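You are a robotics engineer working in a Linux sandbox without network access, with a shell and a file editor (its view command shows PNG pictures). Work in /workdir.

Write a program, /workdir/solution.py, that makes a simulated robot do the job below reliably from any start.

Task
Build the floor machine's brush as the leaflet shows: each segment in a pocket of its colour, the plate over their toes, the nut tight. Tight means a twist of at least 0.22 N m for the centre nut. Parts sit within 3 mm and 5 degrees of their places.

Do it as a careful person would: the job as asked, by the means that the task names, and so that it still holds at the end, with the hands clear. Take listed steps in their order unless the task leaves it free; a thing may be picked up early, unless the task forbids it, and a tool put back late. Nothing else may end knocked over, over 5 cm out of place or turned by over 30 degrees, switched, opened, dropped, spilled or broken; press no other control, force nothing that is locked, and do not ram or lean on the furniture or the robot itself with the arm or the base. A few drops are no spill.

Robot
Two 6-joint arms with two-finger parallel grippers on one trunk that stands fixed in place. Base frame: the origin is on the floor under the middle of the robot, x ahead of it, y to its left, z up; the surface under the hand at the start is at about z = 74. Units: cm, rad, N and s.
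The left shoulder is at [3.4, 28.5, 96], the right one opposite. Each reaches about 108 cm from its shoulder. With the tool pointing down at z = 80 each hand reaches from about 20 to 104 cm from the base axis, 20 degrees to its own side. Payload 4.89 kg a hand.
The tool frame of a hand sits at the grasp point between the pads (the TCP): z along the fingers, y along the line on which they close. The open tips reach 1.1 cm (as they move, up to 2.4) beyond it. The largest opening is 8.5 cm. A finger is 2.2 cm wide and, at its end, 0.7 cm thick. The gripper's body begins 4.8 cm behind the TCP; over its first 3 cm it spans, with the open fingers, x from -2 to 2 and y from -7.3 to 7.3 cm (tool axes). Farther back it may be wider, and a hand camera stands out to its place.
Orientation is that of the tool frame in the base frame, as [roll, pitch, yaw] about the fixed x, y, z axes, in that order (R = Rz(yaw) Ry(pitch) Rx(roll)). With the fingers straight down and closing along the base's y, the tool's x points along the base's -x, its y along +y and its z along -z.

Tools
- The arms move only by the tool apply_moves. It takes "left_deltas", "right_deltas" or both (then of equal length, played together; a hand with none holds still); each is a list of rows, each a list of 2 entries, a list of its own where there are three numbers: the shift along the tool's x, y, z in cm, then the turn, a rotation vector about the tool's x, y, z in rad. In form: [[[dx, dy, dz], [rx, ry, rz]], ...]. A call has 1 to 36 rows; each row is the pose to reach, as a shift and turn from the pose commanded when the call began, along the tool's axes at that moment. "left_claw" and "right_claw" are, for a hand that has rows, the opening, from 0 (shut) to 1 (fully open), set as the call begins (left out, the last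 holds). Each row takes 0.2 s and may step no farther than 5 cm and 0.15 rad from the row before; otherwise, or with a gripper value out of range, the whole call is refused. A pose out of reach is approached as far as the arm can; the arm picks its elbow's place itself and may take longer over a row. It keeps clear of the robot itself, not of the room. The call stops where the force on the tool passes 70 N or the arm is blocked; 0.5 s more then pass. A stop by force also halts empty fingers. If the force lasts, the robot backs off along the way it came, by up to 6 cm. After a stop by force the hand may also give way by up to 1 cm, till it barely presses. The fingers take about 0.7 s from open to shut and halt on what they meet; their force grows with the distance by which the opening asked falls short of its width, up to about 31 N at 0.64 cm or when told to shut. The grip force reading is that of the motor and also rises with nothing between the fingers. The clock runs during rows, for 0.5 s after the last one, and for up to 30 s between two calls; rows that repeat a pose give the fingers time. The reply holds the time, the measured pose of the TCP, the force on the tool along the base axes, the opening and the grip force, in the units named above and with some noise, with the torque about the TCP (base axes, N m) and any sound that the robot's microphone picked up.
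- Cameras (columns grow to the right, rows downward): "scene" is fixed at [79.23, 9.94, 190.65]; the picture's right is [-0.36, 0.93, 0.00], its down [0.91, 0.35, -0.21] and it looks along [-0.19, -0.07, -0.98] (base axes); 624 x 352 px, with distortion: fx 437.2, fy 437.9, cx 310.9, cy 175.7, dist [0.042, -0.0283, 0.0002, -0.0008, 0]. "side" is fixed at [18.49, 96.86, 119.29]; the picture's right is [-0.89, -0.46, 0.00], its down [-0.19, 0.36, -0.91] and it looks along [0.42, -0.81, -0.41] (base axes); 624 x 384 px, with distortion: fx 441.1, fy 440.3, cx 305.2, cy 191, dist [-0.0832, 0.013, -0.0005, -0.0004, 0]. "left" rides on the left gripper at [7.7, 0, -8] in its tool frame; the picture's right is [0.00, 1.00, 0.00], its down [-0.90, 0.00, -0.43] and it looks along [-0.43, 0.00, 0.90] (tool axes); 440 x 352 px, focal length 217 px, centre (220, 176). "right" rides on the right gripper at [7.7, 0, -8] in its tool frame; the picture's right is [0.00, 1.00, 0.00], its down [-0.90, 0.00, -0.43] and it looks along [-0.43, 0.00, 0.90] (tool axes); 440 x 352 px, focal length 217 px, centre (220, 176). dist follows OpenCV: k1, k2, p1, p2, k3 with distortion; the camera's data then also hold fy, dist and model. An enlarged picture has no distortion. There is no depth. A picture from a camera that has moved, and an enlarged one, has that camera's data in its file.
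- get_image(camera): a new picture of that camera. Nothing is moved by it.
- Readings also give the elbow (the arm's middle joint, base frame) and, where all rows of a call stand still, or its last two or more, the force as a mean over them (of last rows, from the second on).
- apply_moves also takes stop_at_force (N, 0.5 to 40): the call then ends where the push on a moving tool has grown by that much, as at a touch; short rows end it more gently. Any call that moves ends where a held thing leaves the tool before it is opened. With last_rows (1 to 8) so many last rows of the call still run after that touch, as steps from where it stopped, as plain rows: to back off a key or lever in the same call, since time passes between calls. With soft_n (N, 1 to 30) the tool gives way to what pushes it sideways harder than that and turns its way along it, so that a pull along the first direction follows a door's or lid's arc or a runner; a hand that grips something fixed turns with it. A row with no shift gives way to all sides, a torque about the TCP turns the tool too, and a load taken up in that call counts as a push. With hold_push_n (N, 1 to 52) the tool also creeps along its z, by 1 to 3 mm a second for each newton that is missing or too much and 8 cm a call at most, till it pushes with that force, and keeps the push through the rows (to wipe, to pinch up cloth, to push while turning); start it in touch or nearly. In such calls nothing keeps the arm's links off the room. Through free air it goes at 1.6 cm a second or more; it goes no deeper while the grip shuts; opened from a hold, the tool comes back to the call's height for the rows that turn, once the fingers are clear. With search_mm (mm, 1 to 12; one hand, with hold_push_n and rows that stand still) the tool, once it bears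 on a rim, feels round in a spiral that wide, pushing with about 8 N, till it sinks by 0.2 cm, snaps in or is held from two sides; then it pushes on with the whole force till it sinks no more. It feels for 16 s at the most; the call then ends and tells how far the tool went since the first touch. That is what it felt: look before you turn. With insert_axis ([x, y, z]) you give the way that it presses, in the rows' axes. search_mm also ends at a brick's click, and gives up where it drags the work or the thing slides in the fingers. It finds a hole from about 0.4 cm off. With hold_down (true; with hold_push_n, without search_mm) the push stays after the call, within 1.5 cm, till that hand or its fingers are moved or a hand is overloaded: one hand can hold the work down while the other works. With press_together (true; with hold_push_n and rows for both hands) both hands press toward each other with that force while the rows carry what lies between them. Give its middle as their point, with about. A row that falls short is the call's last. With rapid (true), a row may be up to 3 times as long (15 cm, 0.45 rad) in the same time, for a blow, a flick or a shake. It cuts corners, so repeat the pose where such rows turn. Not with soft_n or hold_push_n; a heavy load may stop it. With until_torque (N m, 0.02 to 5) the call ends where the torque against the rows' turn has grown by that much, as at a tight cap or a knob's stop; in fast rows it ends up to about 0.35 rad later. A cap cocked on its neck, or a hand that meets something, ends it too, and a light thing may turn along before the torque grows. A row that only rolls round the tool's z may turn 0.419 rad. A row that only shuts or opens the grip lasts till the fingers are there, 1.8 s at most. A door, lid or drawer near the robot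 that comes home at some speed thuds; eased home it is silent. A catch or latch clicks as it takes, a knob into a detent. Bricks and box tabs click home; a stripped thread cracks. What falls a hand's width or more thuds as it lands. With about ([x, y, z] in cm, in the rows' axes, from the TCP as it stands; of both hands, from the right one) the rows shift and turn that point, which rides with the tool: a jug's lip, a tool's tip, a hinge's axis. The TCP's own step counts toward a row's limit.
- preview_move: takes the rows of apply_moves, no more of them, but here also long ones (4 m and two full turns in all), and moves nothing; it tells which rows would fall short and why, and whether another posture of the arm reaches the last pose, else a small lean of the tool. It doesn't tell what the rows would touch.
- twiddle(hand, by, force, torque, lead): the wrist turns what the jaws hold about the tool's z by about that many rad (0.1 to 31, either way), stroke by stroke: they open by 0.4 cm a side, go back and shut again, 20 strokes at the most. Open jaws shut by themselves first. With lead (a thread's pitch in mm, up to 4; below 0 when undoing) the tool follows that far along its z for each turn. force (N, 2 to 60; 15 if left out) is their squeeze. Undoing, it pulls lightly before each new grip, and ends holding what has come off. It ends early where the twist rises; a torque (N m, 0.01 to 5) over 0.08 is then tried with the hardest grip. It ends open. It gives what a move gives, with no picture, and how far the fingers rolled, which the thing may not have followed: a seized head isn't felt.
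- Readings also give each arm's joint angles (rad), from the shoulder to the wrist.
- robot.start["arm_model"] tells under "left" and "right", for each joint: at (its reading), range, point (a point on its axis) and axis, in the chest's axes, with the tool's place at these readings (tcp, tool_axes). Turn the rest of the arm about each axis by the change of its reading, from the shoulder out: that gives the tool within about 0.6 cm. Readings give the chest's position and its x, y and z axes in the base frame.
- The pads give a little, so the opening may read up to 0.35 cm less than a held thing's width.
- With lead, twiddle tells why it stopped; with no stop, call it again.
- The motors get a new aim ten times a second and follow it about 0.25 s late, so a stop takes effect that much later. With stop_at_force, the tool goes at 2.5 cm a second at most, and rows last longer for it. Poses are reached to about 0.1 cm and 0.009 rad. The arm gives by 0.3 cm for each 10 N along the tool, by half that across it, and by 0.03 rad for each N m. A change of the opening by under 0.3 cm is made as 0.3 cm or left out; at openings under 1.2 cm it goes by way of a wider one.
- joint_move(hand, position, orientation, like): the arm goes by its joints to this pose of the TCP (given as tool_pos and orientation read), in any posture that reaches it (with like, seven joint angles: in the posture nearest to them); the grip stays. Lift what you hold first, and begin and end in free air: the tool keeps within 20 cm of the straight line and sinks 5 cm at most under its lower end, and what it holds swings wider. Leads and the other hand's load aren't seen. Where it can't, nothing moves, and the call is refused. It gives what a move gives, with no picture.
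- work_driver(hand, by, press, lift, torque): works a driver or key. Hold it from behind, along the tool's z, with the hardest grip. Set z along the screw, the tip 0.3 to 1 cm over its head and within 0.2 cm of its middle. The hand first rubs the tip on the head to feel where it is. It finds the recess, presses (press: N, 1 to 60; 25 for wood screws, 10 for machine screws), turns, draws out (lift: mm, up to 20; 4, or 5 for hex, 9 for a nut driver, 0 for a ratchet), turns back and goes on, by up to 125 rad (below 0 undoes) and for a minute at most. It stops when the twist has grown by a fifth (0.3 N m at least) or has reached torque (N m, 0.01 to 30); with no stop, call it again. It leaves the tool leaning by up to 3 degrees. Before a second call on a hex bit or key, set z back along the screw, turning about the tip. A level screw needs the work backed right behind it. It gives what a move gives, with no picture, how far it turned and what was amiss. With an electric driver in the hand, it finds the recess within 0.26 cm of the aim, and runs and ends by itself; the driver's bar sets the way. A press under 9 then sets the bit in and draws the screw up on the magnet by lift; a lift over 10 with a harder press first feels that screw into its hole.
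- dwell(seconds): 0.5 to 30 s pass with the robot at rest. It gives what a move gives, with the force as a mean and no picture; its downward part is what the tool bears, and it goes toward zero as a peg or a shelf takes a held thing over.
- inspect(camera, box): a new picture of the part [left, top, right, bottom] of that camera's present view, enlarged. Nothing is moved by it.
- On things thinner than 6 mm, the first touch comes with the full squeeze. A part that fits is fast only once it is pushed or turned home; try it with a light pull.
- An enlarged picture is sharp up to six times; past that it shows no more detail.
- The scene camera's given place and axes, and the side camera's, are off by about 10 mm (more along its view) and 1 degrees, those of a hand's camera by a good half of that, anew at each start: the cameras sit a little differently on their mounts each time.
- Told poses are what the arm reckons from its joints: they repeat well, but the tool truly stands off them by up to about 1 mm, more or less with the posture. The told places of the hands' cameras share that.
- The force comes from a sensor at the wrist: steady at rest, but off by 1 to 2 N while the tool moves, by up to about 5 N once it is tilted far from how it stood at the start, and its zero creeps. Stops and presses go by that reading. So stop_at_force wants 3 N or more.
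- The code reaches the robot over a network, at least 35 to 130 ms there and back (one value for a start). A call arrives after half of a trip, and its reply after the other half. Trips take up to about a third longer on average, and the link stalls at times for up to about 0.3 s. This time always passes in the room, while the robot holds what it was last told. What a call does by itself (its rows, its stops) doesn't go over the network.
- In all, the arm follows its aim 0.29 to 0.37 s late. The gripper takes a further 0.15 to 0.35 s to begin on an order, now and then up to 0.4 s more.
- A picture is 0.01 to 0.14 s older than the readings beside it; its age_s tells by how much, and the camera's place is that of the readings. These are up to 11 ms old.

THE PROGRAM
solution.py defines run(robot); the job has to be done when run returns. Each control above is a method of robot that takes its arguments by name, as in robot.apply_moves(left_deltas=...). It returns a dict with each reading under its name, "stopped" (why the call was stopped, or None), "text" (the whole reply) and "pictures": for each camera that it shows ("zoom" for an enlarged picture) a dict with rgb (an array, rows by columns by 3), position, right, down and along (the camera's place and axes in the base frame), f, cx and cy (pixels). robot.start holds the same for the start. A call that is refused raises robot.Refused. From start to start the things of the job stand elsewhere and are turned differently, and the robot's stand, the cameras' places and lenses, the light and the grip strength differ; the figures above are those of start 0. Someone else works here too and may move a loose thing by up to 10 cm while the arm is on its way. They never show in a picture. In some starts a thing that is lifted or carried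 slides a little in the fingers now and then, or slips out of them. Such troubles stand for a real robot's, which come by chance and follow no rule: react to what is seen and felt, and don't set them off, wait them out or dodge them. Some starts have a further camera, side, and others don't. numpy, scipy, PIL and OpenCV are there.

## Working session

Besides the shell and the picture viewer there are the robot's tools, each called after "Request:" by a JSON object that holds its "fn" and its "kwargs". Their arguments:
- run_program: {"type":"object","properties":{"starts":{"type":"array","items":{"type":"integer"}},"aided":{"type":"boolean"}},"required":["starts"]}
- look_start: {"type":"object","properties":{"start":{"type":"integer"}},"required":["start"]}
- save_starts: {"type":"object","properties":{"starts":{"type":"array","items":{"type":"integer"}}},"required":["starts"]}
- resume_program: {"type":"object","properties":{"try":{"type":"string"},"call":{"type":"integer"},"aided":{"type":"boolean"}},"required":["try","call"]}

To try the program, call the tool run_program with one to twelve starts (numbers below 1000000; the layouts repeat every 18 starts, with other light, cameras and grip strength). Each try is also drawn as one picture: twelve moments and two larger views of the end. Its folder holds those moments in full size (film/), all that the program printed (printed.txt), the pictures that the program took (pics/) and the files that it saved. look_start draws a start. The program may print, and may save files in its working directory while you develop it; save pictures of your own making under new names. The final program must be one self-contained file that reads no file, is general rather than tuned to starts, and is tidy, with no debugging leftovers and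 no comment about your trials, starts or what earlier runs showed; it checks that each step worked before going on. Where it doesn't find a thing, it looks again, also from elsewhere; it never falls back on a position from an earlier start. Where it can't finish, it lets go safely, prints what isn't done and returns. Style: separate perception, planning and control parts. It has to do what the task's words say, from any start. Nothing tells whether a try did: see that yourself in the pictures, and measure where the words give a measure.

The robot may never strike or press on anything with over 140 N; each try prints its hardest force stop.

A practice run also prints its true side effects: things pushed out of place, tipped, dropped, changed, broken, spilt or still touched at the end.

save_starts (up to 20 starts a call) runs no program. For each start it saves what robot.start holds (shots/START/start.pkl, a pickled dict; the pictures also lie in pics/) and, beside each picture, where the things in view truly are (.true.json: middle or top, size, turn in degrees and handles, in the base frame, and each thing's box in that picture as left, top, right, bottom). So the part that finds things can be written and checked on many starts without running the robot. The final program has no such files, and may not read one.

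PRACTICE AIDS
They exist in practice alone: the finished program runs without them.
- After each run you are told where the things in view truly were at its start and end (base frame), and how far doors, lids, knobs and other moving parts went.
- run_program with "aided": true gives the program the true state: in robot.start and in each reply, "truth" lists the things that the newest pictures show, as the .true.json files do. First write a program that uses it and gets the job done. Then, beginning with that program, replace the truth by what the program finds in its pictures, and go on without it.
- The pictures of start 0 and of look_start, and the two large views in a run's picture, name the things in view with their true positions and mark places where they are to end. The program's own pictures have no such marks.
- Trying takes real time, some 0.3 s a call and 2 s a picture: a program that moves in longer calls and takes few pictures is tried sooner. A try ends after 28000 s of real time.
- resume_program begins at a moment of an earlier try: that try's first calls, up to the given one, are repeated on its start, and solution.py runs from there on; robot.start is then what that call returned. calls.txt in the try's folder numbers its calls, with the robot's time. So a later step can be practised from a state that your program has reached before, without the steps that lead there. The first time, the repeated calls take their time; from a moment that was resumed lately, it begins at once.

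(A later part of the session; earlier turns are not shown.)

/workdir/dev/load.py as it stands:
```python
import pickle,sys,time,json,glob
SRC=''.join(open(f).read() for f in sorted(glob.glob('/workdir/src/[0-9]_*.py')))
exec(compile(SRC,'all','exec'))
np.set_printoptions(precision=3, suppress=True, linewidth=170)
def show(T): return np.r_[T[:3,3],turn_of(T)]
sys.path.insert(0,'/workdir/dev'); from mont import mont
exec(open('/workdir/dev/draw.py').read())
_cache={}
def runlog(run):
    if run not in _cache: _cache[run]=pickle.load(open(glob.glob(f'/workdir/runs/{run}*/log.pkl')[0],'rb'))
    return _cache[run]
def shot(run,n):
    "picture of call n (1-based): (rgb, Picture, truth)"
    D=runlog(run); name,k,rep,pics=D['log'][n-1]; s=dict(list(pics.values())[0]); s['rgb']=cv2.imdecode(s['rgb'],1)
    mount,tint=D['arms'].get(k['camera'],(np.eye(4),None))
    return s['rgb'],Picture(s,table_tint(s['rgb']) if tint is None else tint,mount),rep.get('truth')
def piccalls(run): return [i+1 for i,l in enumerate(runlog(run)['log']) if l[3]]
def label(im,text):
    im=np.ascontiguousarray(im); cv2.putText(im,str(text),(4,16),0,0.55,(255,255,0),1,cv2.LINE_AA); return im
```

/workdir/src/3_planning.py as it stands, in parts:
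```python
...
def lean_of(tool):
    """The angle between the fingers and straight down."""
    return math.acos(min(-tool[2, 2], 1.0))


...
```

```bash
cd /workdir && cat src/4_control.py src/5_job.py
```

```text
# ======================================================================================
# Control
# ======================================================================================

STILL = [[0.0, 0.0, 0.0], [0.0, 0.0, 0.0]]


class Arm:
    """One arm with its gripper and camera. `load` is the part in the hand, posed in the tool's frame."""

    def __init__(self, robot, side):
        self.robot, self.side, self.readings = robot, side, dict(robot.start)
        self.mount, self.offset = np.eye(4), np.zeros(3)
        self.load, self.load_width = None, 0.0
        self.tint = table_tint(robot.start["pictures"][side]["rgb"])

    @property
    def pose(self):
        """The tool's pose, in the frame in which its camera measures."""
        turn = Rotation.from_euler("xyz", self.readings[f"{self.side}_orientation"]).as_rotvec()
        return make_pose(self.offset + self.readings[f"{self.side}_tool_pos"], turn)

    @property
    def width(self):
        return self.readings[f"{self.side}_width"]

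    @property
    def balls(self):
        return hand_balls(self.width, self.load)

    def look(self, window=None):
        """A picture from the hand's camera, of the whole view or of a window in it, less the gripper."""
        if window is None:
            shot = self.robot.get_image(camera=self.side)["pictures"][self.side]
        else:
            shot = self.robot.inspect(camera=self.side, box=window)["pictures"]["zoom"]
        picture = Picture(shot, self.tint, self.mount)
        self.offset = self.offset + 0.5 * np.clip(picture.tool[:3, 3] - self.pose[:3, 3], -0.15, 0.15)
        return picture.without(placed(hand_shapes(self.width), picture.tool), 0.1)

    def send(self, rows, **options):
        """Plays rows; returns why they were stopped, or None."""
        reply = self.robot.apply_moves(**{f"{self.side}_deltas": rows}, **options)
        self.readings.update(reply)
        if self.load is not None and self.width < self.load_width - 0.8:
            kind, self.load = self.load.kind, None
            raise Setback("it slipped out of the fingers", (kind, self.pose[:3, 3]))
        return reply["stopped"]

    def play(self, poses, **options):
        start = self.pose
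        steps = [relative(start, pose) for pose in poses]
        return self.send([[step[:3, 3].tolist(), turn_of(step).tolist()] for step in steps], **options)

    def claw(self, opening):
        return {} if opening is None else {f"{self.side}_claw": min(opening / FULL_OPENING, 1.0)}

    def follow(self, poses, opening=None):
        """Moves through free air and comes to rest at the last pose."""
        while poses:
            count = 34 if all(angle_between(self.pose, pose) < 2.4 for pose in poses[:34]) else 18
            batch, poses = poses[:count], poses[count:]
            stopped = self.play(batch + batch[-1:] * 2, **self.claw(opening))
            if stopped or np.linalg.norm(self.pose[:3, 3] - batch[-1][:3, 3]) > 1.0:
                raise Setback(f"the {self.side} arm did not get there ({stopped})")

    def line(self, goal, stride):
        start = self.pose
        step = relative(start, goal)
        rows = math.ceil(np.clip(max(np.linalg.norm(step[:3, 3]) / stride, angle_between(start, goal) / 0.1), 1, 34))
        return [start @ make_pose(share * step[:3, 3], share * turn_of(step)) for share in np.arange(1, rows + 1) / rows]

    def shift_to(self, goal, stride=2.5, opening=None):
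        self.follow(self.line(goal, stride), opening)

    def feel_to(self, goal, force, stride):
        """Goes toward the goal till it meets this force; returns whether it did."""
        return bool(self.play(self.line(goal, stride), stop_at_force=force))

    def feel_for_hole(self, force, radius_mm):
        """Presses straight down and feels round in a spiral till the part sinks in."""
        down = (self.pose[:3, :3].T @ -UP).tolist()
        self.send([STILL] * 20, hold_push_n=force, search_mm=radius_mm, insert_axis=down)

    def set_fingers(self, opening):
        self.send([STILL] * 5, **self.claw(opening))

    def take(self, grip):
        """Shuts the fingers; returns whether they hold something as wide as the grip expects."""
        self.set_fingers(0)
        if abs(self.width - grip.width) > (0.45 if grip.suits_assembly else 0.7):
            return False
        self.load, self.load_width = Part(grip.kind, np.linalg.inv(grip.held)), self.width
        return True

    def release(self):
        self.load = None
        self.set_fingers(self.width + 1.3)

    def twist(self, by, torque):
        """Screws the nut by that angle; returns how far the fingers rolled and whether the torque was met."""
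        self.load = None
        reply = self.robot.twiddle(hand=self.side, by=by, force=15, torque=torque,
                                   lead=math.copysign(THREAD_PITCH_MM, by))
        self.readings.update(reply)
        return abs(reply.get("fingers rolled", 0.0)), "torque" in (reply["stopped"] or "")


# ======================================================================================
# The job
# ======================================================================================

ROUNDS_PER_PART = 12
TIGHT_TORQUE = 0.32
SEGMENT_WINDOW, FINGERS_WINDOW = [110, 22, 330, 198], [165, 176, 275, 264]


class Job:
    """The steps of the job. `doubts` lists kinds of parts and places where they may lie amiss."""

    def __init__(self, robot):
        chest = np.eye(4)
        chest[:3, :3], chest[:3, 3] = np.transpose(robot.start["chest axes"]), robot.start["chest position"]
        self.world = World()
        self.arms = {side: Arm(robot, side) for side in ("left", "right")}
        self.planner = Planner(self.world, {side: Linkage(robot.start["arm_model"][side], chest) for side in self.arms})
        self.busy_side, self.plan, self.doubts = "left", None, []

    def build(self):
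        """Works through the parts in the leaflet's order, trying anew after each setback."""
        self.get_bearings()
        fewest, rounds = math.inf, 0
        while wanted := [kind for kind in KINDS for _ in range(self.world.wanted(kind))]:
            fewest, rounds = min(fewest, len(wanted)), 1 if len(wanted) < fewest else rounds + 1
            if rounds > ROUNDS_PER_PART:
                raise Unfinished(f"a {wanted[0]} part would not go to its place")
            try:
                self.advance(wanted[0])
            except Setback as setback:
                print(f"Setback with a {wanted[0]} part: {setback}")
                self.doubts += filter(None, [setback.doubt])

    def advance(self, kind):
        """Makes one journey with a part: to its place, or to a better spot on the table."""
        self.free_hands()
        while self.doubts:
            self.scan(*self.doubts.pop(), doubtful=True)
        self.search(kind)
        if not self.world.wanted(kind):
            return
        self.plan = self.planner.next_plan(kind, self.busy_side)
        if self.plan is None:
            raise Unfinished(f"no {kind} part was found that the hands can take")
        arm = self.engage(self.plan.side)
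        self.sight_part(arm)
        self.pick_up(arm)
        if self.plan.relay:
            self.set_down(arm)
        else:
            {"plate": self.fit_plate, "nut": self.fit_nut}.get(kind, self.fit_segment)(arm)

    def left_to_do(self):
        empty = len(POCKETS) - len(self.world.filled)
        return ([f"{empty} of the segments are not in their pockets"] * (empty > 0)
                + ["the plate is not on"] * self.world.wanted("plate")
                + ["the nut is not tight"] * self.world.wanted("nut"))

    def finish(self):
        """Sets down what is still held and draws both hands clear."""
        for arm in sorted(self.arms.values(), key=lambda arm: arm.side != self.busy_side):
            for step in (self.set_down, self.let_go, self.rest):
                try:
                    if arm.load is not None or step == self.rest:
                        step(arm)
                except (Setback, Unfinished, arm.robot.Refused) as trouble:
                    print(f"While clearing the {arm.side} hand: {trouble}")

    # ---- Moving about ----

    def go(self, arm, goal, opening=None):
        arm.follow(self.planner.route(arm.side, arm.pose, goal, arm.balls), opening)

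    def rise(self, arm, height=LIFT):
        """Lifts the hand and its load straight up till they are this high over the table."""
        goal = self.planner.risen(arm.side, arm.pose, arm.balls, height)
        if goal[2, 3] - arm.pose[2, 3] > 1:
            arm.shift_to(goal)

    def rest(self, arm):
        goal = self.planner.rest_pose(arm.side)
        if spacing(arm.pose, goal) > 2:
            self.rise(arm)
            self.go(arm, goal)

    def engage(self, side):
        """Sends the other arm to its rest and returns this one."""
        self.rest(self.arms[other_side(side)])
        self.busy_side = side
        return self.arms[side]

    def view(self, arm, target, distance, aim, like=None):
        like = level_pose(0, 0, 0, yaw_of(arm.pose)) @ FINGERS_DOWN if like is None else like
        self.go(arm, self.planner.viewpoint(arm.side, np.asarray(target, float), distance, aim, like, arm.balls))

    def view_from(self, arm, target, distance, turn, pitch):
        """Brings the camera to bear on the target, turned and pitched so far from the arm's easiest posture."""
        easiest = self.planner.linkages[arm.side].posture(make_pose(target) @ FINGERS_DOWN)[0] + math.pi
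        like = level_pose(0, 0, 0, easiest + turn) @ FINGERS_DOWN @ make_pose(turn=(0, pitch, 0))
        self.view(arm, target, distance, 0.25, like)

    # ---- Finding out where things are ----

    def get_bearings(self):
        """Finds the disc and the leaflet, calibrates both hand cameras on the disc, and lists the parts."""
        world, pictures = self.world, []
        for x, y, lean in ((42, 28, 0.0), (50, 33, 0.35), (42, 16, 0.15), (58, 24, 0.2)):
            for arm, sign in zip(self.arms.values(), (1, -1)):
                lookout = level_pose(x, sign * y, world.table + 38, math.pi) @ FINGERS_DOWN
                self.go(arm, lookout @ make_pose(turn=(0, -lean, 0)), FULL_OPENING)
                pictures.append((arm, arm.look()))
            if len(pictures) >= 4 and self.spot_disc_and_leaflet([picture for _, picture in pictures]):
                break
        else:
            raise Unfinished("the disc and the leaflet were not both found")
        faces = [self.calibrate(self.engage(side)) for side in ("right", "left")]
        world.disc[2, 3] = np.mean(faces)
        world.table = world.leaflet[2, 3] = world.disc[2, 3] - DISC_THICKNESS
        for arm, picture in pictures:
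            picture.pose = picture.told @ arm.mount
        pictures = [picture for _, picture in pictures]
        world.leaflet = fit_outline(pictures, [LEAFLET_BOARD], world.leaflet, (2, 2, 0, 0, 0, 0.1), 2.0).pose
        self.list_parts(pictures)

    def spot_disc_and_leaflet(self, pictures):
        world = self.world
        world.leaflet = find_leaflet(pictures, world.table)
        guesses = [(picture, find_disc(picture, world.table + DISC_THICKNESS)) for picture in pictures]
        fits = [fit_outline([picture], disc_shapes(), guess, (2, 2, 0, 0, 0, 0.2), 1.5)
                for picture, guess in guesses if guess is not None]
        best = max(fits, key=lambda fit: sum(fit.agreed.values()), default=None)
        world.disc = best.pose if best and best.support("mark") > 0.4 else None
        return world.disc is not None and world.leaflet is not None

    def calibrate(self, arm):
        """Finds how the hand's camera truly sits, from several views of the disc; returns the disc's height."""
        views = ((-1.5, 0.0, (0, 5)), (-0.7, 0.45, (-4, 0)), (0.0, 0.0, (0, -7)), (0.0, 0.1, (0, 7)),
                 (0.7, -0.3, (-3, 0)), (1.5, 0.1, (0, -5)))
        for _ in range(3):
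            pictures, discs = [], []
            for turn, pitch, aside in views:
                self.view_from(arm, self.world.disc[:3, 3] + (*aside, 0), 26, turn, pitch)
                picture = arm.look()
                disc = self.rough_disc(picture)
                if disc is not None:
                    self.world.disc = disc
                    pictures.append(picture)
                    discs.append(disc)
            if len(pictures) >= 4:
                mount, disc, misfit = calibrate_camera(pictures, discs)
                if misfit < 0.6:
                    arm.mount, self.world.disc = mount, disc
                    return disc[2, 3]
        raise Unfinished(f"the {arm.side} hand's camera could not be calibrated")

    def rough_disc(self, picture):
        """The disc as found in a wide picture, with its pockets numbered as before. Or None."""
        known = self.world.disc
        disc = find_disc(picture, known[2, 3])
        if disc is None:
            return None
        return level_pose(*disc[:3, 3], yaw_of(known) + wrap(yaw_of(disc) - yaw_of(known), math.pi / 2))

    def measure_disc(self, arm, pictures, *signs):
        """Fits the disc to close pictures; returns whether the shapes named bear the fit out."""
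        world = self.world
        if arm.load is not None:
            pictures = [picture.without(placed(arm.load.shapes, picture.tool)) for picture in pictures]
        fit = fit_outline(pictures, disc_shapes(world.filled), world.disc, (1, 1, 0, 0, 0, 0.1), 0.7)
        if fit.support(*signs) < 0.6 or fit.sought.get("rim", math.inf) < 40 and "rim" in signs:
            return False
        world.disc = fit.pose
        return True

    def find_disc_again(self, arm):
        """Looks for the disc from higher up."""
        world = self.world
        self.view(arm, world.disc[:3, 3], 40, 0.1)
        picture = arm.look()
        disc = self.rough_disc(picture)
        if disc is not None:
            fits = [fit_outline([picture], disc_shapes(world.filled), disc @ level_pose(0, 0, 0, quarters * math.pi / 2),
                                (2, 2, 0, 0, 0, 0.2), 1.5) for quarters in (0, 1, -1, 2)]
            world.disc = max(fits, key=lambda fit: round(fit.support("mark", "block"), 1)).pose

    def less_leaflet(self, picture):
        return picture.without(placed([LEAFLET_BOARD], self.world.leaflet))

    def standing_parts(self, picture, kind):
        """The parts of this kind that a picture shows standing on the table."""
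        world = self.world
        picture = self.less_leaflet(picture).without(placed(disc_shapes(world.filled)[1:], world.disc))
        return [part for part in find_parts(picture, kind, world.table) if spacing(part.pose, world.disc) > DISC_RADIUS]

    def list_parts(self, pictures):
        parts = [part for picture in pictures for kind in KINDS for part in self.standing_parts(picture, kind)]
        for part in sorted(parts, key=lambda part: (not part.is_segment, -part.rating)):
            self.world.note(part)

    def evidence(self, picture, kind, ignored=None):
        return Evidence(self.less_leaflet(picture), kind, self.world.shapes(ignored))

    def search(self, kind):
        """Looks all over the table and the disc till no part of this kind is missing."""
        world = self.world
        sides = (1, -1) if self.busy_side == "left" else (-1, 1)
        offsets = [(x, side * y) for side in sides for x, y in ((-8, 22), (-5, 45), (18, 45), (18, 25))]
        for x, y in [*offsets, (0, 0), (-20, 0)]:
            if world.lacks(kind):
                self.scan(kind, world.disc[:3, 3] + (x, y, 0))
        if world.lacks(kind):
            self.survey(self.engage(self.busy_side), kind, world.disc[:3, 3] + 3 * UP, [])

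    def scan(self, kind, place, doubtful=False):
        """Looks down on a place and surveys what lies there unaccounted for."""
        world = self.world
        arm = self.engage(self.busy_side if doubtful or abs(place[1]) < 12 else "left" if place[1] > 0 else "right")
        self.rise(arm, LIFT + 6)
        try:
            self.view_from(arm, (*place[:2], world.table), 34, 0.0, 0.1)
        except Setback:
            return
        picture = arm.look()
        self.measure_disc(arm, [picture], "rim")
        world.loose = [part for part in world.loose if not is_gone(picture, part)]
        for sought in dict.fromkeys((kind, *COLOURS)):
            spots = [part.middle for part in self.standing_parts(picture, sought) if sought not in COLOURS]
            for spot in spots + self.evidence(picture, sought).spots(world.table, world.disc):
                nearby = doubtful and sought in COLOURS and np.linalg.norm(spot[:2] - place[:2]) < 12
                if nearby or world.lacks(sought):
                    self.survey(arm, sought, spot, [picture])

    def survey(self, arm, kind, spot, pictures):
        """Looks at a spot from three sides and takes in the part that lies there, if one does."""
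        if abs(spot[1]) > 25:
            arm = self.engage("left" if spot[1] > 0 else "right")
        for turn in (0.0, -1.9, 1.9):
            try:
                self.view_from(arm, spot, 24, turn, -0.25)
            except Setback:
                continue
            pictures = [*pictures, arm.look()]
        if len(pictures) > 1:
            part = locate_part([self.evidence(picture, kind) for picture in pictures], kind, spot, self.world.table)
            if part is not None:
                self.world.note_surveyed(part)

    # ---- Taking parts up and setting them down ----

    def lose_track(self, part, reason):
        """Forgets where the part is, and returns a setback that has it sought."""
        self.world.loose.remove(part)
        return Setback(reason, (part.kind, part.middle))

    def sight_part(self, arm):
        """Hovers over the part till it shows where expected, and fits the plan to it as seen there."""
        world = self.world
        for _ in range(4):
            part = self.plan.part
            self.go(arm, self.plan.hover, self.plan.grip.opening)
            picture = arm.look()
            if part.surveyed:
                if self.evidence(picture, part.kind, part).rate(part) < 0.5:
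                    break
                return
            seen = min(self.standing_parts(picture, part.kind), key=lambda other: spacing(other.pose, part.pose), default=None)
            if seen is None or spacing(seen.pose, part.pose) > 2.5:
                break
            if not part.is_segment:
                seen.pose = level_pose(*seen.pose[:3, 3], yaw_of(part.pose))
            world.loose[world.loose.index(part)] = seen
            self.plan = replace(self.plan, part=seen)
            if spacing(seen.pose, part.pose) < 1.2 and angle_between(seen.pose, part.pose) < 0.2:
                if self.planner.pick_cost(self.plan) < math.inf:
                    return
            plan = self.planner.plan(seen, self.plan.pocket)
            if plan is None or plan.side != arm.side:
                raise Setback("it lies otherwise than it seemed")
            self.plan = plan
        raise self.lose_track(self.plan.part, "it is not where it was")

    def pick_up(self, arm):
        plan = self.plan
        arm.shift_to(plan.grasp @ make_pose((0, 0, -6)))
        touched = arm.feel_to(plan.grasp, 6, 0.35)
        if touched or not arm.take(plan.grip):
            arm.set_fingers(plan.grip.opening)
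            arm.shift_to(plan.hover)
            raise self.lose_track(plan.part, "the fingers met something" if touched else "the fingers missed it")
        self.world.loose.remove(plan.part)
        arm.shift_to(plan.lifted)

    def set_down(self, arm):
        """Lays the held part on a free spot of the table."""
        self.rise(arm)
        spot = self.planner.free_spot(self.plan)
        if spot is None:
            raise Unfinished("there is no free spot to set a part down")
        part, goal = Part(arm.load.kind, spot), spot @ self.plan.grip.held
        self.go(arm, shifted(goal, LIFT * UP))
        arm.shift_to(shifted(goal, 2.5 * UP))
        arm.feel_to(shifted(goal, -0.9 * UP), 4, 0.15)
        arm.release()
        if self.plan.part.fallen:
            self.doubts.append((part.kind, part.middle))
        else:
            self.world.note(part)
        arm.shift_to(arm.pose @ make_pose((0, 0, -LIFT)))

    def let_go(self, arm):
        """Lowers the held part onto whatever is under it and opens the fingers."""
        arm.feel_to(shifted(arm.pose, (self.world.table + 2 - arm.pose[2, 3]) * UP), 4, 0.5)
        arm.release()

    def free_hands(self):
        for arm in self.arms.values():
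            if arm.load is not None:
                self.set_down(arm)

    # ---- Fitting parts ----

    def measure_hold(self, arm, picture):
        """Finds where the part sits in the fingers, and makes sure that it has not slid far."""
        planned = picture.tool @ np.linalg.inv(self.plan.grip.held)
        fit = fit_held(picture, arm.load.kind, planned, (0.5, 0.5, 0, 0, 0, 0))
        slack = 0.4 if arm.load.is_segment else 0.18
        if fit.support("block", "toe", "hole", "ring") < 0.6 or spacing(fit.pose, planned) > slack:
            raise Setback("it has slid in the fingers")
        arm.load.pose = relative(picture.tool, fit.pose)

    def press_home(self, arm, place, clear, slack):
        """Lowers the held part into its place from `clear` above, feeling for it if need be.

        Returns whether it then bears on something within `slack` of the right height.
        """
        goal = place @ np.linalg.inv(arm.load.pose)

        def press(force):
            return arm.feel_to(shifted(arm.pose, (goal[2, 3] - 0.9 - arm.pose[2, 3]) * UP), force, 0.15)

        self.go(arm, shifted(goal, max(self.world.table + LIFT - place[2, 3], clear + 3) * UP))
        arm.shift_to(shifted(goal, (clear + 1.5) * UP))
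        arm.shift_to(shifted(goal, clear * UP), 0.8)
        arm.feel_to(shifted(goal, -0.7 * UP), 7, 0.15)
        if slack < arm.pose[2, 3] - goal[2, 3] < clear - 0.2:
            arm.feel_for_hole(9, 3)
            if arm.pose[2, 3] - goal[2, 3] > slack:
                press(12)
        return -0.4 < arm.pose[2, 3] - goal[2, 3] <= slack

    def fit_segment(self, arm):
        world, pocket = self.world, self.plan.pocket
        for _ in range(2):
            mark = transform(world.disc, mark_shape(pocket).corners.mean(axis=0))
            self.view(arm, mark, 18.5, 0.05, world.disc @ seat(pocket) @ self.plan.grip.held)
            picture = arm.look(SEGMENT_WINDOW)
            self.measure_hold(arm, picture)
            if not self.measure_disc(arm, [picture], f"mark {pocket}"):
                self.find_disc_again(arm)
            elif self.press_home(arm, world.disc @ seat(pocket) @ make_pose((0.06, 0, 0)), 1.3, 0.15):
                arm.release()
                world.filled.add(pocket)
                self.check_segments(arm)
                return
            self.rise(arm)
        raise Setback("it would not go into its pocket")

    def check_segments(self, arm):
        """Looks down on the whole disc and makes sure that each filled pocket holds its segment."""
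        world = self.world
        self.rise(arm)
        self.view(arm, world.disc[:3, 3], 34, 0.18)
        picture = arm.look()
        if not self.measure_disc(arm, [picture], "rim"):
            self.find_disc_again(arm)
            picture = arm.look()
        for pocket in sorted(world.filled):
            segment = world.seated(pocket)
            if not is_in_place(picture, segment):
                world.filled.remove(pocket)
                self.doubts.append((segment.kind, segment.middle))

    def fit_on_stud(self, arm, height, clear, slack):
        """Puts the held plate or nut over the stud, down to this height above the disc's face."""
        world = self.world
        for _ in range(3):
            self.view(arm, world.disc[:3, 3], 27, 0.03 if arm.load.kind == "plate" else 0.2)
            self.measure_hold(arm, arm.look(FINGERS_WINDOW))
            if not self.measure_disc(arm, [arm.look()], "rim"):
                self.find_disc_again(arm)
                continue
            heading = yaw_of(arm.pose @ arm.load.pose)
            if self.press_home(arm, level_pose(*world.disc[:2, 3], world.disc[2, 3] + height, heading), clear, slack):
                return
            self.rise(arm)
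        raise Setback("it would not go over the stud")

    def fit_plate(self, arm):
        self.fit_on_stud(arm, TOE_HEIGHT, STUD_HEIGHT - TOE_HEIGHT + 0.5, 0.25)
        arm.release()
        self.world.fitted.add("plate")
        self.rise(arm)

    def fit_nut(self, arm):
        """Starts the nut on the stud and screws it tight; backs it off and goes on if it binds too high."""
        start = STUD_HEIGHT - 0.6
        self.fit_on_stud(arm, start, 1.1, 0.3)
        top, travel = arm.pose[2, 3], start - TOE_HEIGHT - PLATE_HEIGHT
        for _ in range(3):
            tight = self.screw_down(arm, top, travel)
            gap = self.gap_under_nut(arm)
            if tight and abs(gap) < 0.25:
                self.world.fitted.add("nut")
                return
            if gap < -0.25:
                raise Setback("it is not on the stud", ("nut", self.world.disc[:3, 3]))
            arm.twist(-7, 1.0)
            top, travel = arm.pose[2, 3], gap + 0.14
        raise Unfinished("the nut did not come tight")

    def screw_down(self, arm, top, travel):
        """Turns the nut, following it down from `top`; returns whether it stood firm against the torque."""
        turned = 0.0
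        for _ in range(6):
            rolled, met = arm.twist(20, TIGHT_TORQUE)
            if met and rolled < 0.5:
                return True
            turned += rolled
            sunk = min(turned / (2 * math.pi) * THREAD_PITCH_MM / 10, travel)
            arm.shift_to(shifted(arm.pose, (top - sunk - arm.pose[2, 3]) * UP))
        return False

    def gap_under_nut(self, arm):
        """Feels for the nut's top with shut fingers, and goes back round it."""
        around, opening = arm.pose, arm.width
        above = shifted(around, 3 * UP)
        arm.shift_to(above)
        arm.set_fingers(0)
        arm.feel_to(around, 4, 0.15)
        tips = arm.pose[2, 3] - tip_reach(0) - self.world.disc[2, 3]
        arm.shift_to(above)
        arm.set_fingers(opening)
        arm.shift_to(around, 0.8)
        return tips - TOE_HEIGHT - PLATE_HEIGHT - NUT_HEIGHT


def run(robot):
    job = Job(robot)
    try:
        job.build()
    except (Unfinished, Setback, robot.Refused) as trouble:
        print(f"Stopped: {trouble}")
    finally:
        job.finish()
    missing = job.left_to_do()
    print("Not done: " + "; ".join(missing) if missing else "The brush is built.")
```

```bash
cd /workdir && cat dev/spy.py dev/make.sh dev/t_rescue.py; ls dev runs | head -120
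```

```text
# ---------------------------------------------------------------- development tracer
import pickle as _pickle, time as _time, traceback as _traceback
np.set_printoptions(precision=2, suppress=True, linewidth=200)
_LOG, _TRACE, _STATE = [], [], {"n": 0, "t": 0, "truth": None, "pic": 0, "job": None, "picks": 0, "carry": 0}
_DROPS = None
def _show(T): return np.r_[T[:3, 3], turn_of(T)]
def _say(*a):
    _TRACE.append(f"[{_STATE['n']} {_STATE['t']:.0f}s] " + " ".join(str(x) for x in a))
def _near(word, pose):
    ts = [t for t in _STATE["truth"] or () if word in t["name"]]
    t = min(ts, key=lambda t: np.hypot(*(pose[:2, 3] - t["centre"][:2])), default=None)
    return t and (t["centre"], t["yaw"], t["tilt"])
def _word(kind): return "segment" if kind in COLOURS else kind
def _pp(T): return f"({T[0,3]:.2f},{T[1,3]:.2f},{T[2,3]:.2f},{math.degrees(yaw_of(T)):.1f})"
def _pc(p):
    c = transform(p.pose, [0, 0, 2.55 if p.is_segment else 0.8])
    return f"({c[0]:.2f},{c[1]:.2f},{c[2]:.2f},y{math.degrees(yaw_of(p.pose)):.0f},t{math.degrees(math.acos(min(1, p.pose[2, 2]))):.0f})"
class _Spy:
    def __init__(self, robot):
        self._r = robot; self.start = robot.start; self.Refused = robot.Refused
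        self._rng = np.random.default_rng(int(robot.start["pictures"]["left"]["rgb"].sum()) % 100000 + (_DROPS or {}).get("seed", 0))
        self._left = dict((_DROPS or {}).get("count", {}))
    def apply_moves(self, **k):
        job = _STATE["job"]; side = "left" if "left_deltas" in k else "right"; arm = job and job.arms[side]
        rows = k[side + "_deltas"]
        if _DROPS and arm and arm.load is not None and len(k) == 1 and not job.plan.part.fallen and self._left.get(arm.load.kind, 0) > 0 \
                and len(job.world.filled) >= _DROPS.get("filled", 0) and len(rows) > 4 and self._rng.random() < _DROPS["chance"]:
            self._left[arm.load.kind] -= 1
            cut = int(self._rng.integers(1, len(rows) - 2)); lead = max(cut - 2, 0); first = np.eye(4)
            _say("DEVDROP", arm.load.kind, cut, len(rows))
            if lead:
                self._call("apply_moves", **{side + "_deltas": rows[:lead]}); first = make_pose(*rows[lead - 1])
            rest = [relative(first, make_pose(*row)) for row in rows[lead:lead + 5]]
            self._call("apply_moves", **{side + "_deltas": [[r[:3, 3].tolist(), turn_of(r).tolist()] for r in rest], side + "_claw": 0.75})
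            self._call("apply_moves", **{side + "_deltas": [[(make_pose(turn=turn_of(arm.pose))[:3, :3].T @ (4 * UP)).tolist(), [0, 0, 0]]] * 3})
            return self._call("apply_moves", **{side + "_deltas": [STILL] * 5, side + "_claw": 0.0})
        return self._call("apply_moves", **k)
    def __getattr__(self, name):
        return lambda **k: self._call(name, **k)
    def _call(self, name, **k):
        rep = getattr(self._r, name)(**k)
        _STATE["n"] += 1; _STATE["t"] = rep.get("time", _STATE["t"])
        if rep.get("pictures"): _STATE["truth"] = rep.get("truth")
        _LOG.append((name, k, {a: b for a, b in rep.items() if a != "pictures"},
                     {c: {a: (b if a != "rgb" else cv2.imencode(".png", b)[1]) for a, b in p.items()} for c, p in (rep.get("pictures") or {}).items()}))
        side = k.get("hand") or ("left" if "left_deltas" in k else "right")
        if name in ("apply_moves", "twiddle") and (rep["stopped"] or len(k) > 2):
            _say("  ", name, {a: b for a, b in k.items() if "deltas" not in a and a not in ("insert_axis", "hand", "lead")}, rep[side + "_tool_pos"], "w", rep[side + "_width"], (rep["stopped"] or "").replace("the force on the tool changed by as much as was asked; the commanded pose now lies on the row's line, as far along as the tool got", "force")[:110], rep.get("fingers rolled", ""))
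        extra = [l for l in rep["text"].split("\n") if "sound" in l.lower() or "heard" in l.lower()]
        if extra: _say("   SOUND", extra)
        return rep
def _wrap(owner, name, after=None, before=None):
    inner = getattr(owner, name) if not isinstance(owner, dict) else owner[name]
    def outer(*a, **k):
        if before: before(*a, **k)
        result = inner(*a, **k)
        if after: after(result, *a, **k)
        return result
    owner.__setitem__(name, outer) if isinstance(owner, dict) else setattr(owner, name, outer)
_SNAP = {}
def _snap(job, *a, **k): _SNAP[_STATE["n"]] = _pickle.dumps({key: [vars(p).copy() for p in v] if key == "loose" else v for key, v in vars(job.world).items()})
def _lean(T): return round(math.degrees(lean_of(T)))
_wrap(globals(), "calibrate_camera", lambda r, *a: _say("calib", np.round(_show(r[0]), 3).tolist(), _pp(r[1]), round(r[2], 2), _near("disc", r[1])))
_wrap(globals(), "fit_held", lambda r, pic, kind, guess, *a: _say("held", (100 * _show(relative(guess, r.pose)))[:2].round().astype(int), round(r.support("block", "toe", "hole", "ring"), 2), _pp(r.pose), _near(_word(kind), r.pose)))
_wrap(Job, "get_bearings", lambda r, job: _say("world", _pp(job.world.leaflet), [(p.kind, _pp(p.pose)) for p in job.world.loose]))
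_wrap(globals(), "find_parts", lambda r, *a: _say("seen", [(p.kind, _pp(p.pose), round(float(p.rating), 2), _near(_word(p.kind), p.pose)) for p in r]) if r and _STATE.get("on") else None)
_wrap(Job, "get_bearings", lambda r, job: _STATE.update(on=True))
_wrap(Job, "scan", before=lambda job, kind, place, doubtful=False: _say("SCAN", kind, np.round(place[:2]), doubtful))
_wrap(Job, "survey", before=lambda job, arm, kind, spot, pics: _say("SURVEY", kind, np.round(spot, 1)))
_wrap(Job, "evidence", before=_snap)
_wrap(Job, "advance", before=_snap)
_wrap(Planner, "next_plan", before=_snap)
_wrap(globals(), "locate_part", lambda r, *a: _say("LOCATED", r and (r.kind, _pc(r), round(float(r.rating), 2), _near(_word(r.kind), r.pose))))
_wrap(globals(), "is_in_place", lambda r, pic, part: _STATE.setdefault("inplace", []).append(round(float(pic.maps[part.kind][pic.cover(part.shapes) & (pic.inset > 0)].mean()), 2)))
_wrap(Job, "check_segments", lambda r, job, arm: _say("checked", _STATE.pop("inplace", None)))
_wrap(Job, "measure_disc", lambda r, job, *a: _say("disc", r, _pp(job.world.disc), _near("disc", job.world.disc)))
_wrap(Job, "sight_part", before=lambda job, arm: _say("PICK", job.plan.part.kind, _pc(job.plan.part), job.plan.side, "pocket", job.plan.pocket, "relay" * job.plan.relay, "w", job.plan.grip.width, "lean", _lean(job.plan.grasp), _lean(job.plan.rest @ job.plan.grip.held), "up" if job.plan.rest[2, 2] > 0.5 else "side", round(job.plan.cost, 1)))
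_wrap(Arm, "take", lambda r, arm, grip: _say("took", r, arm.width) if not (r and grip.suits_assembly) else None)
_wrap(Planner, "free_spot", lambda r, *a: _say("spot", r is not None and _pp(r)))
_wrap(Job, "press_home", lambda r, job, arm, place, *a: _say("home", r, np.round(relative(place, arm.pose @ arm.load.pose)[:3, 3], 2)))
_wrap(Job, "gap_under_nut", lambda r, *a: _say("nutgap", round(r, 2)))
_wrap(Arm, "feel_for_hole", before=lambda *a: _say("SPIRAL"))
_print = print
def print(*a):
    _print(*a); _say("SAY", *a)
_run = run
def run(robot):
    t0 = _time.time()
    _wrap(Job, "build", before=lambda job: _STATE.update(job=job))
    try:
        _run(_Spy(robot))
    except Exception:
        print(_traceback.format_exc()[-900:])
    open("trace.txt", "w").write("\n".join(_TRACE) + "\n")
    _pickle.dump({"log": _LOG, "snap": _SNAP, "arms": {s: (a.mount, a.tint) for s, a in _STATE["job"].arms.items()} if _STATE["job"] else None}, open("log.pkl", "wb"))
    print(f"calls {_STATE['n']} robot {_STATE['t']:.0f}s real {_time.time() - t0:.0f}s")
#!/bin/bash
cd /workdir; cat src/[0-9]_*.py > solution.py
if [ "$1" != final ]; then cat dev/spy.py >> solution.py; if [ -n "$1" ]; then echo "_DROPS = $1" >> solution.py; fi; fi
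python -c "import ast;ast.parse(open('solution.py').read())"; python -m pyflakes solution.py 2>/dev/null; wc -l solution.py
exec(open('/workdir/dev/load.py').read())
LAY=pickle.load(open('dev/layouts.pkl','rb')); rng=np.random.default_rng(1); chest=make_pose((0,0,96))
for i,(T,leaf,model) in list(LAY.items())[:int(sys.argv[1])]:
    w=World(leaflet=leaf)
    for t in T:
        if 'disc' in t['name']: w.disc=level_pose(*t['centre'][:2],75.4,math.radians(t['yaw']))
        for k in ('plate','nut'):
            if k in t['name']: w.note(Part(k,level_pose(*t['centre'][:2],74)))
    for t,c in zip([t for t in T if 'segment' in t['name']],['red','blue']*4): w.note(Part(c,level_pose(*t['centre'][:2],74,math.radians(t['yaw']))))
    P=Planner(w,{h:Linkage(model[h],chest) for h in ('left','right')}); line=''; t0=time.time()
    direct=[P.plan(p,0) for p in w.loose]
    line+=' '.join('-' if d is None else f'{d.cost:.0f}' for d in direct)+' | '
    for part in [w.loose_of('red')[0],w.loose_of('blue')[-1],w.loose_of('nut')[0]]:
        w.loose.remove(part)
        pose=part.pose@make_pose((0,2.5 if part.is_segment else 0,1.5 if part.is_segment else 1.75),(1.62,0,0)); q=Part(part.kind,pose,fallen=True,surveyed=True)
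        for _ in range(3):
            w.loose.append(q); p=P.relay_plan(q,0 if q.is_segment else None); w.loose.remove(q)
            if p is None: line+='NONE'; break
            spot=P.free_spot(p); line+=f'{p.side[0]}{p.cost:.0f}/w{p.grip.width}/{math.degrees(lean_of(p.grasp)):.0f}>{math.degrees(lean_of(p.rest@p.grip.held)):.0f}'
            if spot is None: line+='NOSPOT'; break
            try:
                balls=hand_balls(p.grip.width,Part(q.kind,np.linalg.inv(p.grip.held)))
                line+=f"r{len(P.route(p.side,P.risen(p.side,p.lifted,balls,LIFT),shifted(spot@p.grip.held,LIFT*UP),balls))},"
            except Setback as e: line+='NOROUTE'
            if spot[2,2]>0.5: break
            q=Part(q.kind,spot,fallen=True)
        line+='  '; w.loose.append(part)
    print(i,line,f'{time.time()-t0:.0f}s')
dev:
cal0.pkl
cal0.py
col.py
draw.py
e1.py
e2.py
e3.py
e4.py
e5.py
explib.py
geo0.py
geo1.py
geo2.py
layouts.pkl
load.py
make.sh
mont.py
pics.py
spy.py
t3.py
t_detect.py
t_fallen.py
t_fine.py
t_fine2.py
t_kin.py
t_maps.py
t_plan.py
t_pocket.py
t_rescue.py
t_seen.py
t_slide.py

runs:
002_start0
003_start0
004_start0
005_start0
006_start0
007_start0
009_start0
010_start0
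010_start1
010_start2
010_start4
011_start10
011_start11
011_start3
011_start5
011_start6
011_start7
011_start8
011_start9
```

```bash
cd /workdir && sed -i 's/return math.acos(min(-tool\[2, 2\], 1.0))/return math.acos(np.clip(-tool[2, 2], -1, 1))/' src/3_planning.py && dev/make.sh && cat dev/load.py dev/pics.py && time python dev/t_rescue.py 18
```

```text
1881 solution.py
import pickle,sys,time,json,glob
SRC=''.join(open(f).read() for f in sorted(glob.glob('/workdir/src/[0-9]_*.py')))
exec(compile(SRC,'all','exec'))
np.set_printoptions(precision=3, suppress=True, linewidth=170)
def show(T): return np.r_[T[:3,3],turn_of(T)]
sys.path.insert(0,'/workdir/dev'); from mont import mont
exec(open('/workdir/dev/draw.py').read())
_cache={}
def runlog(run):
    if run not in _cache: _cache[run]=pickle.load(open(glob.glob(f'/workdir/runs/{run}*/log.pkl')[0],'rb'))
    return _cache[run]
def shot(run,n):
    "picture of call n (1-based): (rgb, Picture, truth)"
    D=runlog(run); name,k,rep,pics=D['log'][n-1]; s=dict(list(pics.values())[0]); s['rgb']=cv2.imdecode(s['rgb'],1)
    mount,tint=D['arms'].get(k['camera'],(np.eye(4),None))
    return s['rgb'],Picture(s,table_tint(s['rgb']) if tint is None else tint,mount),rep.get('truth')
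def piccalls(run): return [i+1 for i,l in enumerate(runlog(run)['log']) if l[3]]
def label(im,text):
    im=np.ascontiguousarray(im); cv2.putText(im,str(text),(4,16),0,0.55,(255,255,0),1,cv2.LINE_AA); return im
exec(open('/workdir/dev/load.py').read())
run=sys.argv[1]; calls=piccalls(run); sel=[]
for a in sys.argv[2:]:
    if '-' in a: lo,hi=map(int,a.split('-')); sel+=[n for n in calls if lo<=n<=hi]
    else: sel.append(int(a))
mont([label(np.clip(shot(run,n)[0]*1.3,0,255).astype(np.uint8),n) for n in sel],'/workdir/view/m.png',cols=min(4,len(sel)))
0 1 1 0 0 1 1 2 0 1 1 | l208/w7.4/12>15r15,l116/w7.4/45>45r23,  r117/w7.4/40>52r18,  r119/w3.7/33>60r13,   3s
1 1 1 1 0 1 1 1 1 1 0 | l118/w7.4/48>45r13,  r118/w7.4/40>52r13,  r207/w3.7/3>0r7,r117/w3.7/47>45r31,   3s
2 1 1 108 0 0 0 1 108 0 0 | l131/w7.4/48>45r23,  r117/w7.4/48>45r13,  r118/w3.7/33>60r24,   0s
3 1 0 2 1 0 1 1 0 0 1 | l118/w7.4/48>45r18,  r119/w7.4/33>60r22,  r117/w3.7/33>60r24,   0s
4 1 110 0 1 1 0 1 0 0 1 | l206/w7.4/3>0r13,l116/w7.4/45>45r18,  r207/w7.4/3>0r13,r116/w7.4/45>45r13,  r119/w3.7/36>60r33,   5s
5 0 1 0 0 4 1 4 4 1 3 | l117/w7.4/48>45r18,  r207/w7.4/12>15r2,r116/w7.4/45>45r13,  r207/w3.7/3>0r7,r118/w3.7/30>60r13,   5s
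6 1 0 1 1 1 1 0 0 0 0 | r120/w7.4/48>45r21,  r208/w7.4/12>15r8,r116/w7.4/45>45r23,  r206/w3.7/3>0r3,r116/w3.7/45>45r13,   8s
7 1 0 3 4 0 3 1 1 3 0 | l208/w7.4/3>0r13,l117/w7.4/45>45r23,  r119/w7.4/48>45r13,  r207/w3.7/3>0r4,r116/w3.7/45>45r35,   3s
8 0 1 1 0 1 0 1 0 1 1 | l117/w7.4/48>45r18,  r117/w7.4/48>45r13,  r118/w3.7/33>60r28,   1s
9 1 1 2 0 0 1 1 0 0 5 | l124/w7.4/33>60r28,  r207/w7.4/3>0r2,r116/w7.4/45>45r13,  r119/w3.7/36>60r14,   4s
10 3 1 9 0 0 0 0 1 12 107 | l208/w7.4/10>8r8,l117/w7.4/45>45r18,  r118/w7.4/40>52r26,  r120/w3.7/36>60r14,   4s
11 1 0 2 3 1 5 0 10 6 0 | l119/w7.4/48>45r13,  r206/w7.4/3>0r7,r116/w7.4/45>45r23,  r118/w3.7/33>60r13,   3s
12 0 1 1 0 1 0 1 0 0 0 | l117/w7.4/48>45r21,  r117/w7.4/48>45r13,  r123/w3.7/33>60r18,   0s
13 1 1 1 0 0 1 1 1 0 0 | l118/w7.4/48>45r18,  r206/w7.4/3>0r7,r116/w7.4/45>45r13,  r207/w3.7/3>0r5,r116/w3.7/45>45r18,   7s
14 1 0 1 0 1 1 0 0 0 1 | l117/w7.4/48>45r13,  r118/w7.4/40>52r13,  r118/w3.7/36>60r18,   1s
15 1 1 0 0 1 1 1 0 0 1 | l117/w7.4/48>45r21,  r207/w7.4/3>0r7,r117/w7.4/45>45r18,  r119/w3.7/33>60r13,   3s
16 1 0 0 0 0 1 0 1 1 0 | l117/w7.4/48>45r18,  r119/w7.4/33>60r46,  r118/w3.7/33>60r13,   0s
17 1 1 0 0 1 2 1 9 1 0 | l117/w7.4/48>45r13,  r117/w7.4/48>45r18,  r119/w3.7/33>60r13,   1s
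real	0m51.658s
user	0m51.255s
sys	0m0.112s
```

Request:
{"fn": "run_program", "kwargs": {"starts": [3,5,10,6], "aided": true}}

```text
start 3: the program ran to its end; ended at 642 s after 215 calls; force stops 0; side effects: none; picture: runs/012_start3/film.png
truly, at the start (base frame, cm): brush disc middle [65.5, -9.0, 76.5], turned -90.0 degrees; brush segment middle [57.5, 11.5, 76.5], turned -22.0 degrees; brush segment middle [51.4, 24.4, 76.5], turned 48.0 degrees; brush segment middle [84.6, -41.2, 76.5], turned 26.0 degrees; brush segment middle [62.8, 27.7, 76.5], turned -117.0 degrees; brush segment middle [63.8, -28.4, 76.5], turned 170.0 degrees; brush segment middle [70.8, -44.7, 76.5], turned 90.0 degrees; brush segment middle [79.3, 36.7, 76.5], turned -178.0 degrees; brush segment middle [76.0, -61.4, 76.5], turned 40.0 degrees; clamp plate middle [82.2, 25.6, 74.8], turned -150.0 degrees; centre nut middle [56.3, -42.4, 74.8], turned 50.0 degrees; brush leaflet middle [93.2, -11.0, 87.3], turned -90.0 degrees
truly, at the end (base frame, cm): brush disc middle [66.0, -8.6, 76.5], turned -90.0 degrees; brush segment middle [57.5, -8.7, 78.0], turned -179.0 degrees; brush segment middle [72.1, -14.6, 78.0], turned -45.0 degrees; brush segment middle [74.5, -8.6, 78.0], turned 0.0 degrees; brush segment middle [60.1, -14.7, 78.0], turned -135.0 degrees; brush segment middle [65.9, -0.2, 77.9], turned 90.0 degrees; brush segment middle [71.9, -2.6, 78.0], turned 45.0 degrees; brush segment middle [66.1, -17.1, 78.0], turned -90.0 degrees; brush segment middle [60.0, -2.7, 78.0], turned 135.0 degrees; clamp plate middle [66.1, -8.6, 77.0], turned -149.0 degrees; centre nut middle [66.0, -8.6, 78.6], turned 24.0 degrees
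truly, parts that move: light switch rocker turns from -7 (shut) to 7 (open) degrees: 7 at the start, 7 to 7 on the way, 7 at the end
The brush is built.
calls 215 robot 642s real 226s

start 5: the program ran to its end; ended at 765 s after 281 calls; force stops 0; side effects: none; picture: runs/012_start5/film.png
truly, at the start (base frame, cm): brush disc middle [77.8, 5.5, 76.5], turned 81.0 degrees; brush segment middle [75.1, 45.6, 76.5], turned 1.0 degrees; brush segment middle [86.3, 49.8, 76.5], turned -82.0 degrees; brush segment middle [86.7, -30.4, 76.5], turned -31.0 degrees; brush segment middle [67.1, 24.7, 76.5], turned -2.0 degrees; brush segment middle [78.8, -17.5, 76.5], turned 142.0 degrees; brush segment middle [64.5, -26.8, 76.5], turned 104.0 degrees; brush segment middle [76.5, 57.7, 76.5], turned 173.0 degrees; brush segment middle [69.4, -36.6, 76.5], turned 152.0 degrees; clamp plate middle [92.7, 33.6, 74.8], turned 51.0 degrees; centre nut middle [87.9, -20.5, 74.8], turned -52.0 degrees
truly, at the end (base frame, cm): brush disc middle [77.8, 5.2, 76.5], turned 81.0 degrees; brush segment middle [86.3, 3.9, 78.0], turned -9.0 degrees; brush segment middle [84.8, 10.2, 78.0], turned 36.0 degrees; brush segment middle [69.4, 6.5, 78.0], turned 171.0 degrees; brush segment middle [72.8, 12.1, 78.0], turned 126.0 degrees; brush segment middle [76.6, -3.2, 78.0], turned -99.0 degrees; brush segment middle [82.9, -1.7, 78.0], turned -54.0 degrees; brush segment middle [79.2, 13.5, 78.0], turned 81.0 degrees; brush segment middle [71.0, 0.1, 78.0], turned -144.0 degrees; clamp plate middle [77.9, 5.2, 77.0], turned 51.0 degrees; centre nut middle [77.8, 5.2, 78.6], turned -99.0 degrees
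Setback with a red part: it slipped out of the fingers
Setback with a red part: it would not go into its pocket
The brush is built.
calls 281 robot 765s real 264s

start 10: the program ran to its end; ended at 1435 s after 593 calls; force stops 0; side effects: brush segment is still touched; picture: runs/012_start10/film.png
truly, at the start (base frame, cm): brush disc middle [70.9, 7.0, 76.5], turned 82.0 degrees; brush segment middle [75.6, 43.3, 76.5], turned 100.0 degrees; brush segment middle [53.0, 38.5, 76.5], turned -68.0 degrees; brush segment middle [89.8, -38.1, 76.5], turned -89.0 degrees; brush segment middle [77.5, 32.3, 76.5], turned 80.0 degrees; brush segment middle [66.2, -36.1, 76.5], turned -158.0 degrees; brush segment middle [76.3, -20.7, 76.5], turned -61.0 degrees; brush segment middle [69.3, 44.7, 76.5], turned 91.0 degrees; brush segment middle [99.0, -24.9, 76.5], turned -109.0 degrees; clamp plate middle [96.8, 40.2, 74.8], turned 116.0 degrees; centre nut middle [88.5, -13.5, 74.8], turned 61.0 degrees
truly, at the end (base frame, cm): brush disc middle [72.1, 11.2, 76.5], turned 75.0 degrees; brush segment middle [69.9, 3.0, 77.9], turned -105.0 degrees; brush segment middle [67.8, 18.5, 77.9], turned 120.0 degrees; brush segment middle [75.2, 19.2, 85.3], turned 75.0 degrees; brush segment middle [70.9, 35.6, 75.4], turned 60.0 degrees; brush segment middle [63.9, 13.3, 77.9], turned 165.0 degrees; brush segment middle [76.4, 3.9, 77.9], turned -60.0 degrees; brush segment middle [80.3, 9.0, 77.9], turned -15.0 degrees; brush segment middle [64.9, 6.9, 77.9], turned -150.0 degrees; clamp plate middle [96.8, 40.2, 74.8], turned 116.0 degrees; centre nut middle [88.5, -13.5, 74.8], turned 61.0 degrees; brush leaflet middle [102.4, 8.9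, 87.3], turned -90.0 degrees
Setback with a red part: it would not go into its pocket
Setback with a red part: it slipped out of the fingers
Setback with a red part: the fingers missed it
Setback with a blue part: it slipped out of the fingers
Setback with a blue part: it has slid in the fingers
Setback with a blue part: the left arm did not get there (None)
Setback with a blue part: the left arm did not get there (None)
Setback with a blue part: the left arm did not get there (None)
Setback with a blue part: the left arm did not get there (None)
Setback with a blue part: the left arm did not get there (None)
Setback with a blue part: the left arm did not get there (None)
Setback with a blue part: the left arm did not get there (None)
Setback with a blue part: it would not go into its pocket
Setback with a blue part: it would not go into its pocket
Setback with a blue part: it would not go into its pocket
Setback with a blue part: it would not go into its pocket
Setback with a blue part: it would not go into its pocket
Setback with a blue part: it slipped out of the fingers
Setback with a blue part: it would not go into its pocket
Setback with a blue part: it slipped out of the fingers
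~~~~~~~~~~~~~~^^^
IndexError: list index out of range

During handling of the above exception, another exception occurred:

Traceback (most recent call last):
  File "solution.py", line 1876, in run
    _run(_Spy(robot))
    ~~~~^^^^^^^^^^^^^
  File "solution.py", line 1781, in run
    job.finish()
    ~~~~~~~~~~^^
  File "solution.py", line 1392, in finish
    step(arm)
    ~~~~^^^^^
  File "solution.py", line 1623, in set_down
    spot = self.planner.free_spot(self.plan)
  File "solution.py", line 1841, in outer
    result = inner(*a, **k)
  File "solution.py", line 1183, in free_spot
    cost += self.onward_cost(plan.part.kind, spot, plan.pocket)
            ~~~~~~~~~~~~~~~~^^^^^^^^^^^^^^^^^^^^^^^^^^^^^^^^^^^
  File "solution.py", line 1161, in onward_cost
    pocket = self.world.empty_pockets(kind)[0]
             ~~~~~~~~~~~~~~~~~~~~~~~~~~~~~~^^^
IndexError: list index out of range

calls 593 robot 1434s real 503s

start 6: the program ran to its end; ended at 611 s after 210 calls; force stops 0; side effects: none; picture: runs/012_start6/film.png
truly, at the start (base frame, cm): brush disc middle [56.5, -11.7, 76.5], turned -80.0 degrees; brush segment middle [40.4, 19.9, 76.5], turned -87.0 degrees; brush segment middle [58.3, 24.6, 76.5], turned -15.0 degrees; brush segment middle [74.1, -57.6, 76.5], turned 162.0 degrees; brush segment middle [57.1, 14.1, 76.5], turned -156.0 degrees; brush segment middle [47.3, -35.4, 76.5], turned -113.0 degrees; brush segment middle [55.7, -43.2, 76.5], turned 81.0 degrees; brush segment middle [73.7, 35.2, 76.5], turned -45.0 degrees; brush segment middle [75.1, -38.9, 76.5], turned 74.0 degrees; clamp plate middle [72.3, 12.9, 74.8], turned 90.0 degrees; centre nut middle [68.3, -43.7, 74.8], turned 68.0 degrees; brush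 leaflet middle [88.4, -9.0, 87.3], turned -90.0 degrees
truly, at the end (base frame, cm): brush disc middle [56.4, -11.7, 76.5], turned -80.0 degrees; brush segment middle [57.9, -20.1, 78.0], turned -80.0 degrees; brush segment middle [63.4, -16.6, 78.0], turned -35.0 degrees; brush segment middle [54.9, -3.4, 78.0], turned 100.0 degrees; brush segment middle [51.6, -18.7, 78.0], turned -125.0 degrees; brush segment middle [64.8, -10.2, 78.0], turned 10.0 degrees; brush segment middle [49.4, -6.9, 78.0], turned 145.0 degrees; brush segment middle [48.0, -13.3, 78.0], turned -169.0 degrees; brush segment middle [61.2, -4.7, 78.0], turned 56.0 degrees; clamp plate middle [56.4, -11.7, 77.0], turned 90.0 degrees; centre nut middle [56.4, -11.7, 78.6], turned 46.0 degrees
The brush is built.
calls 210 robot 610s real 202s
```

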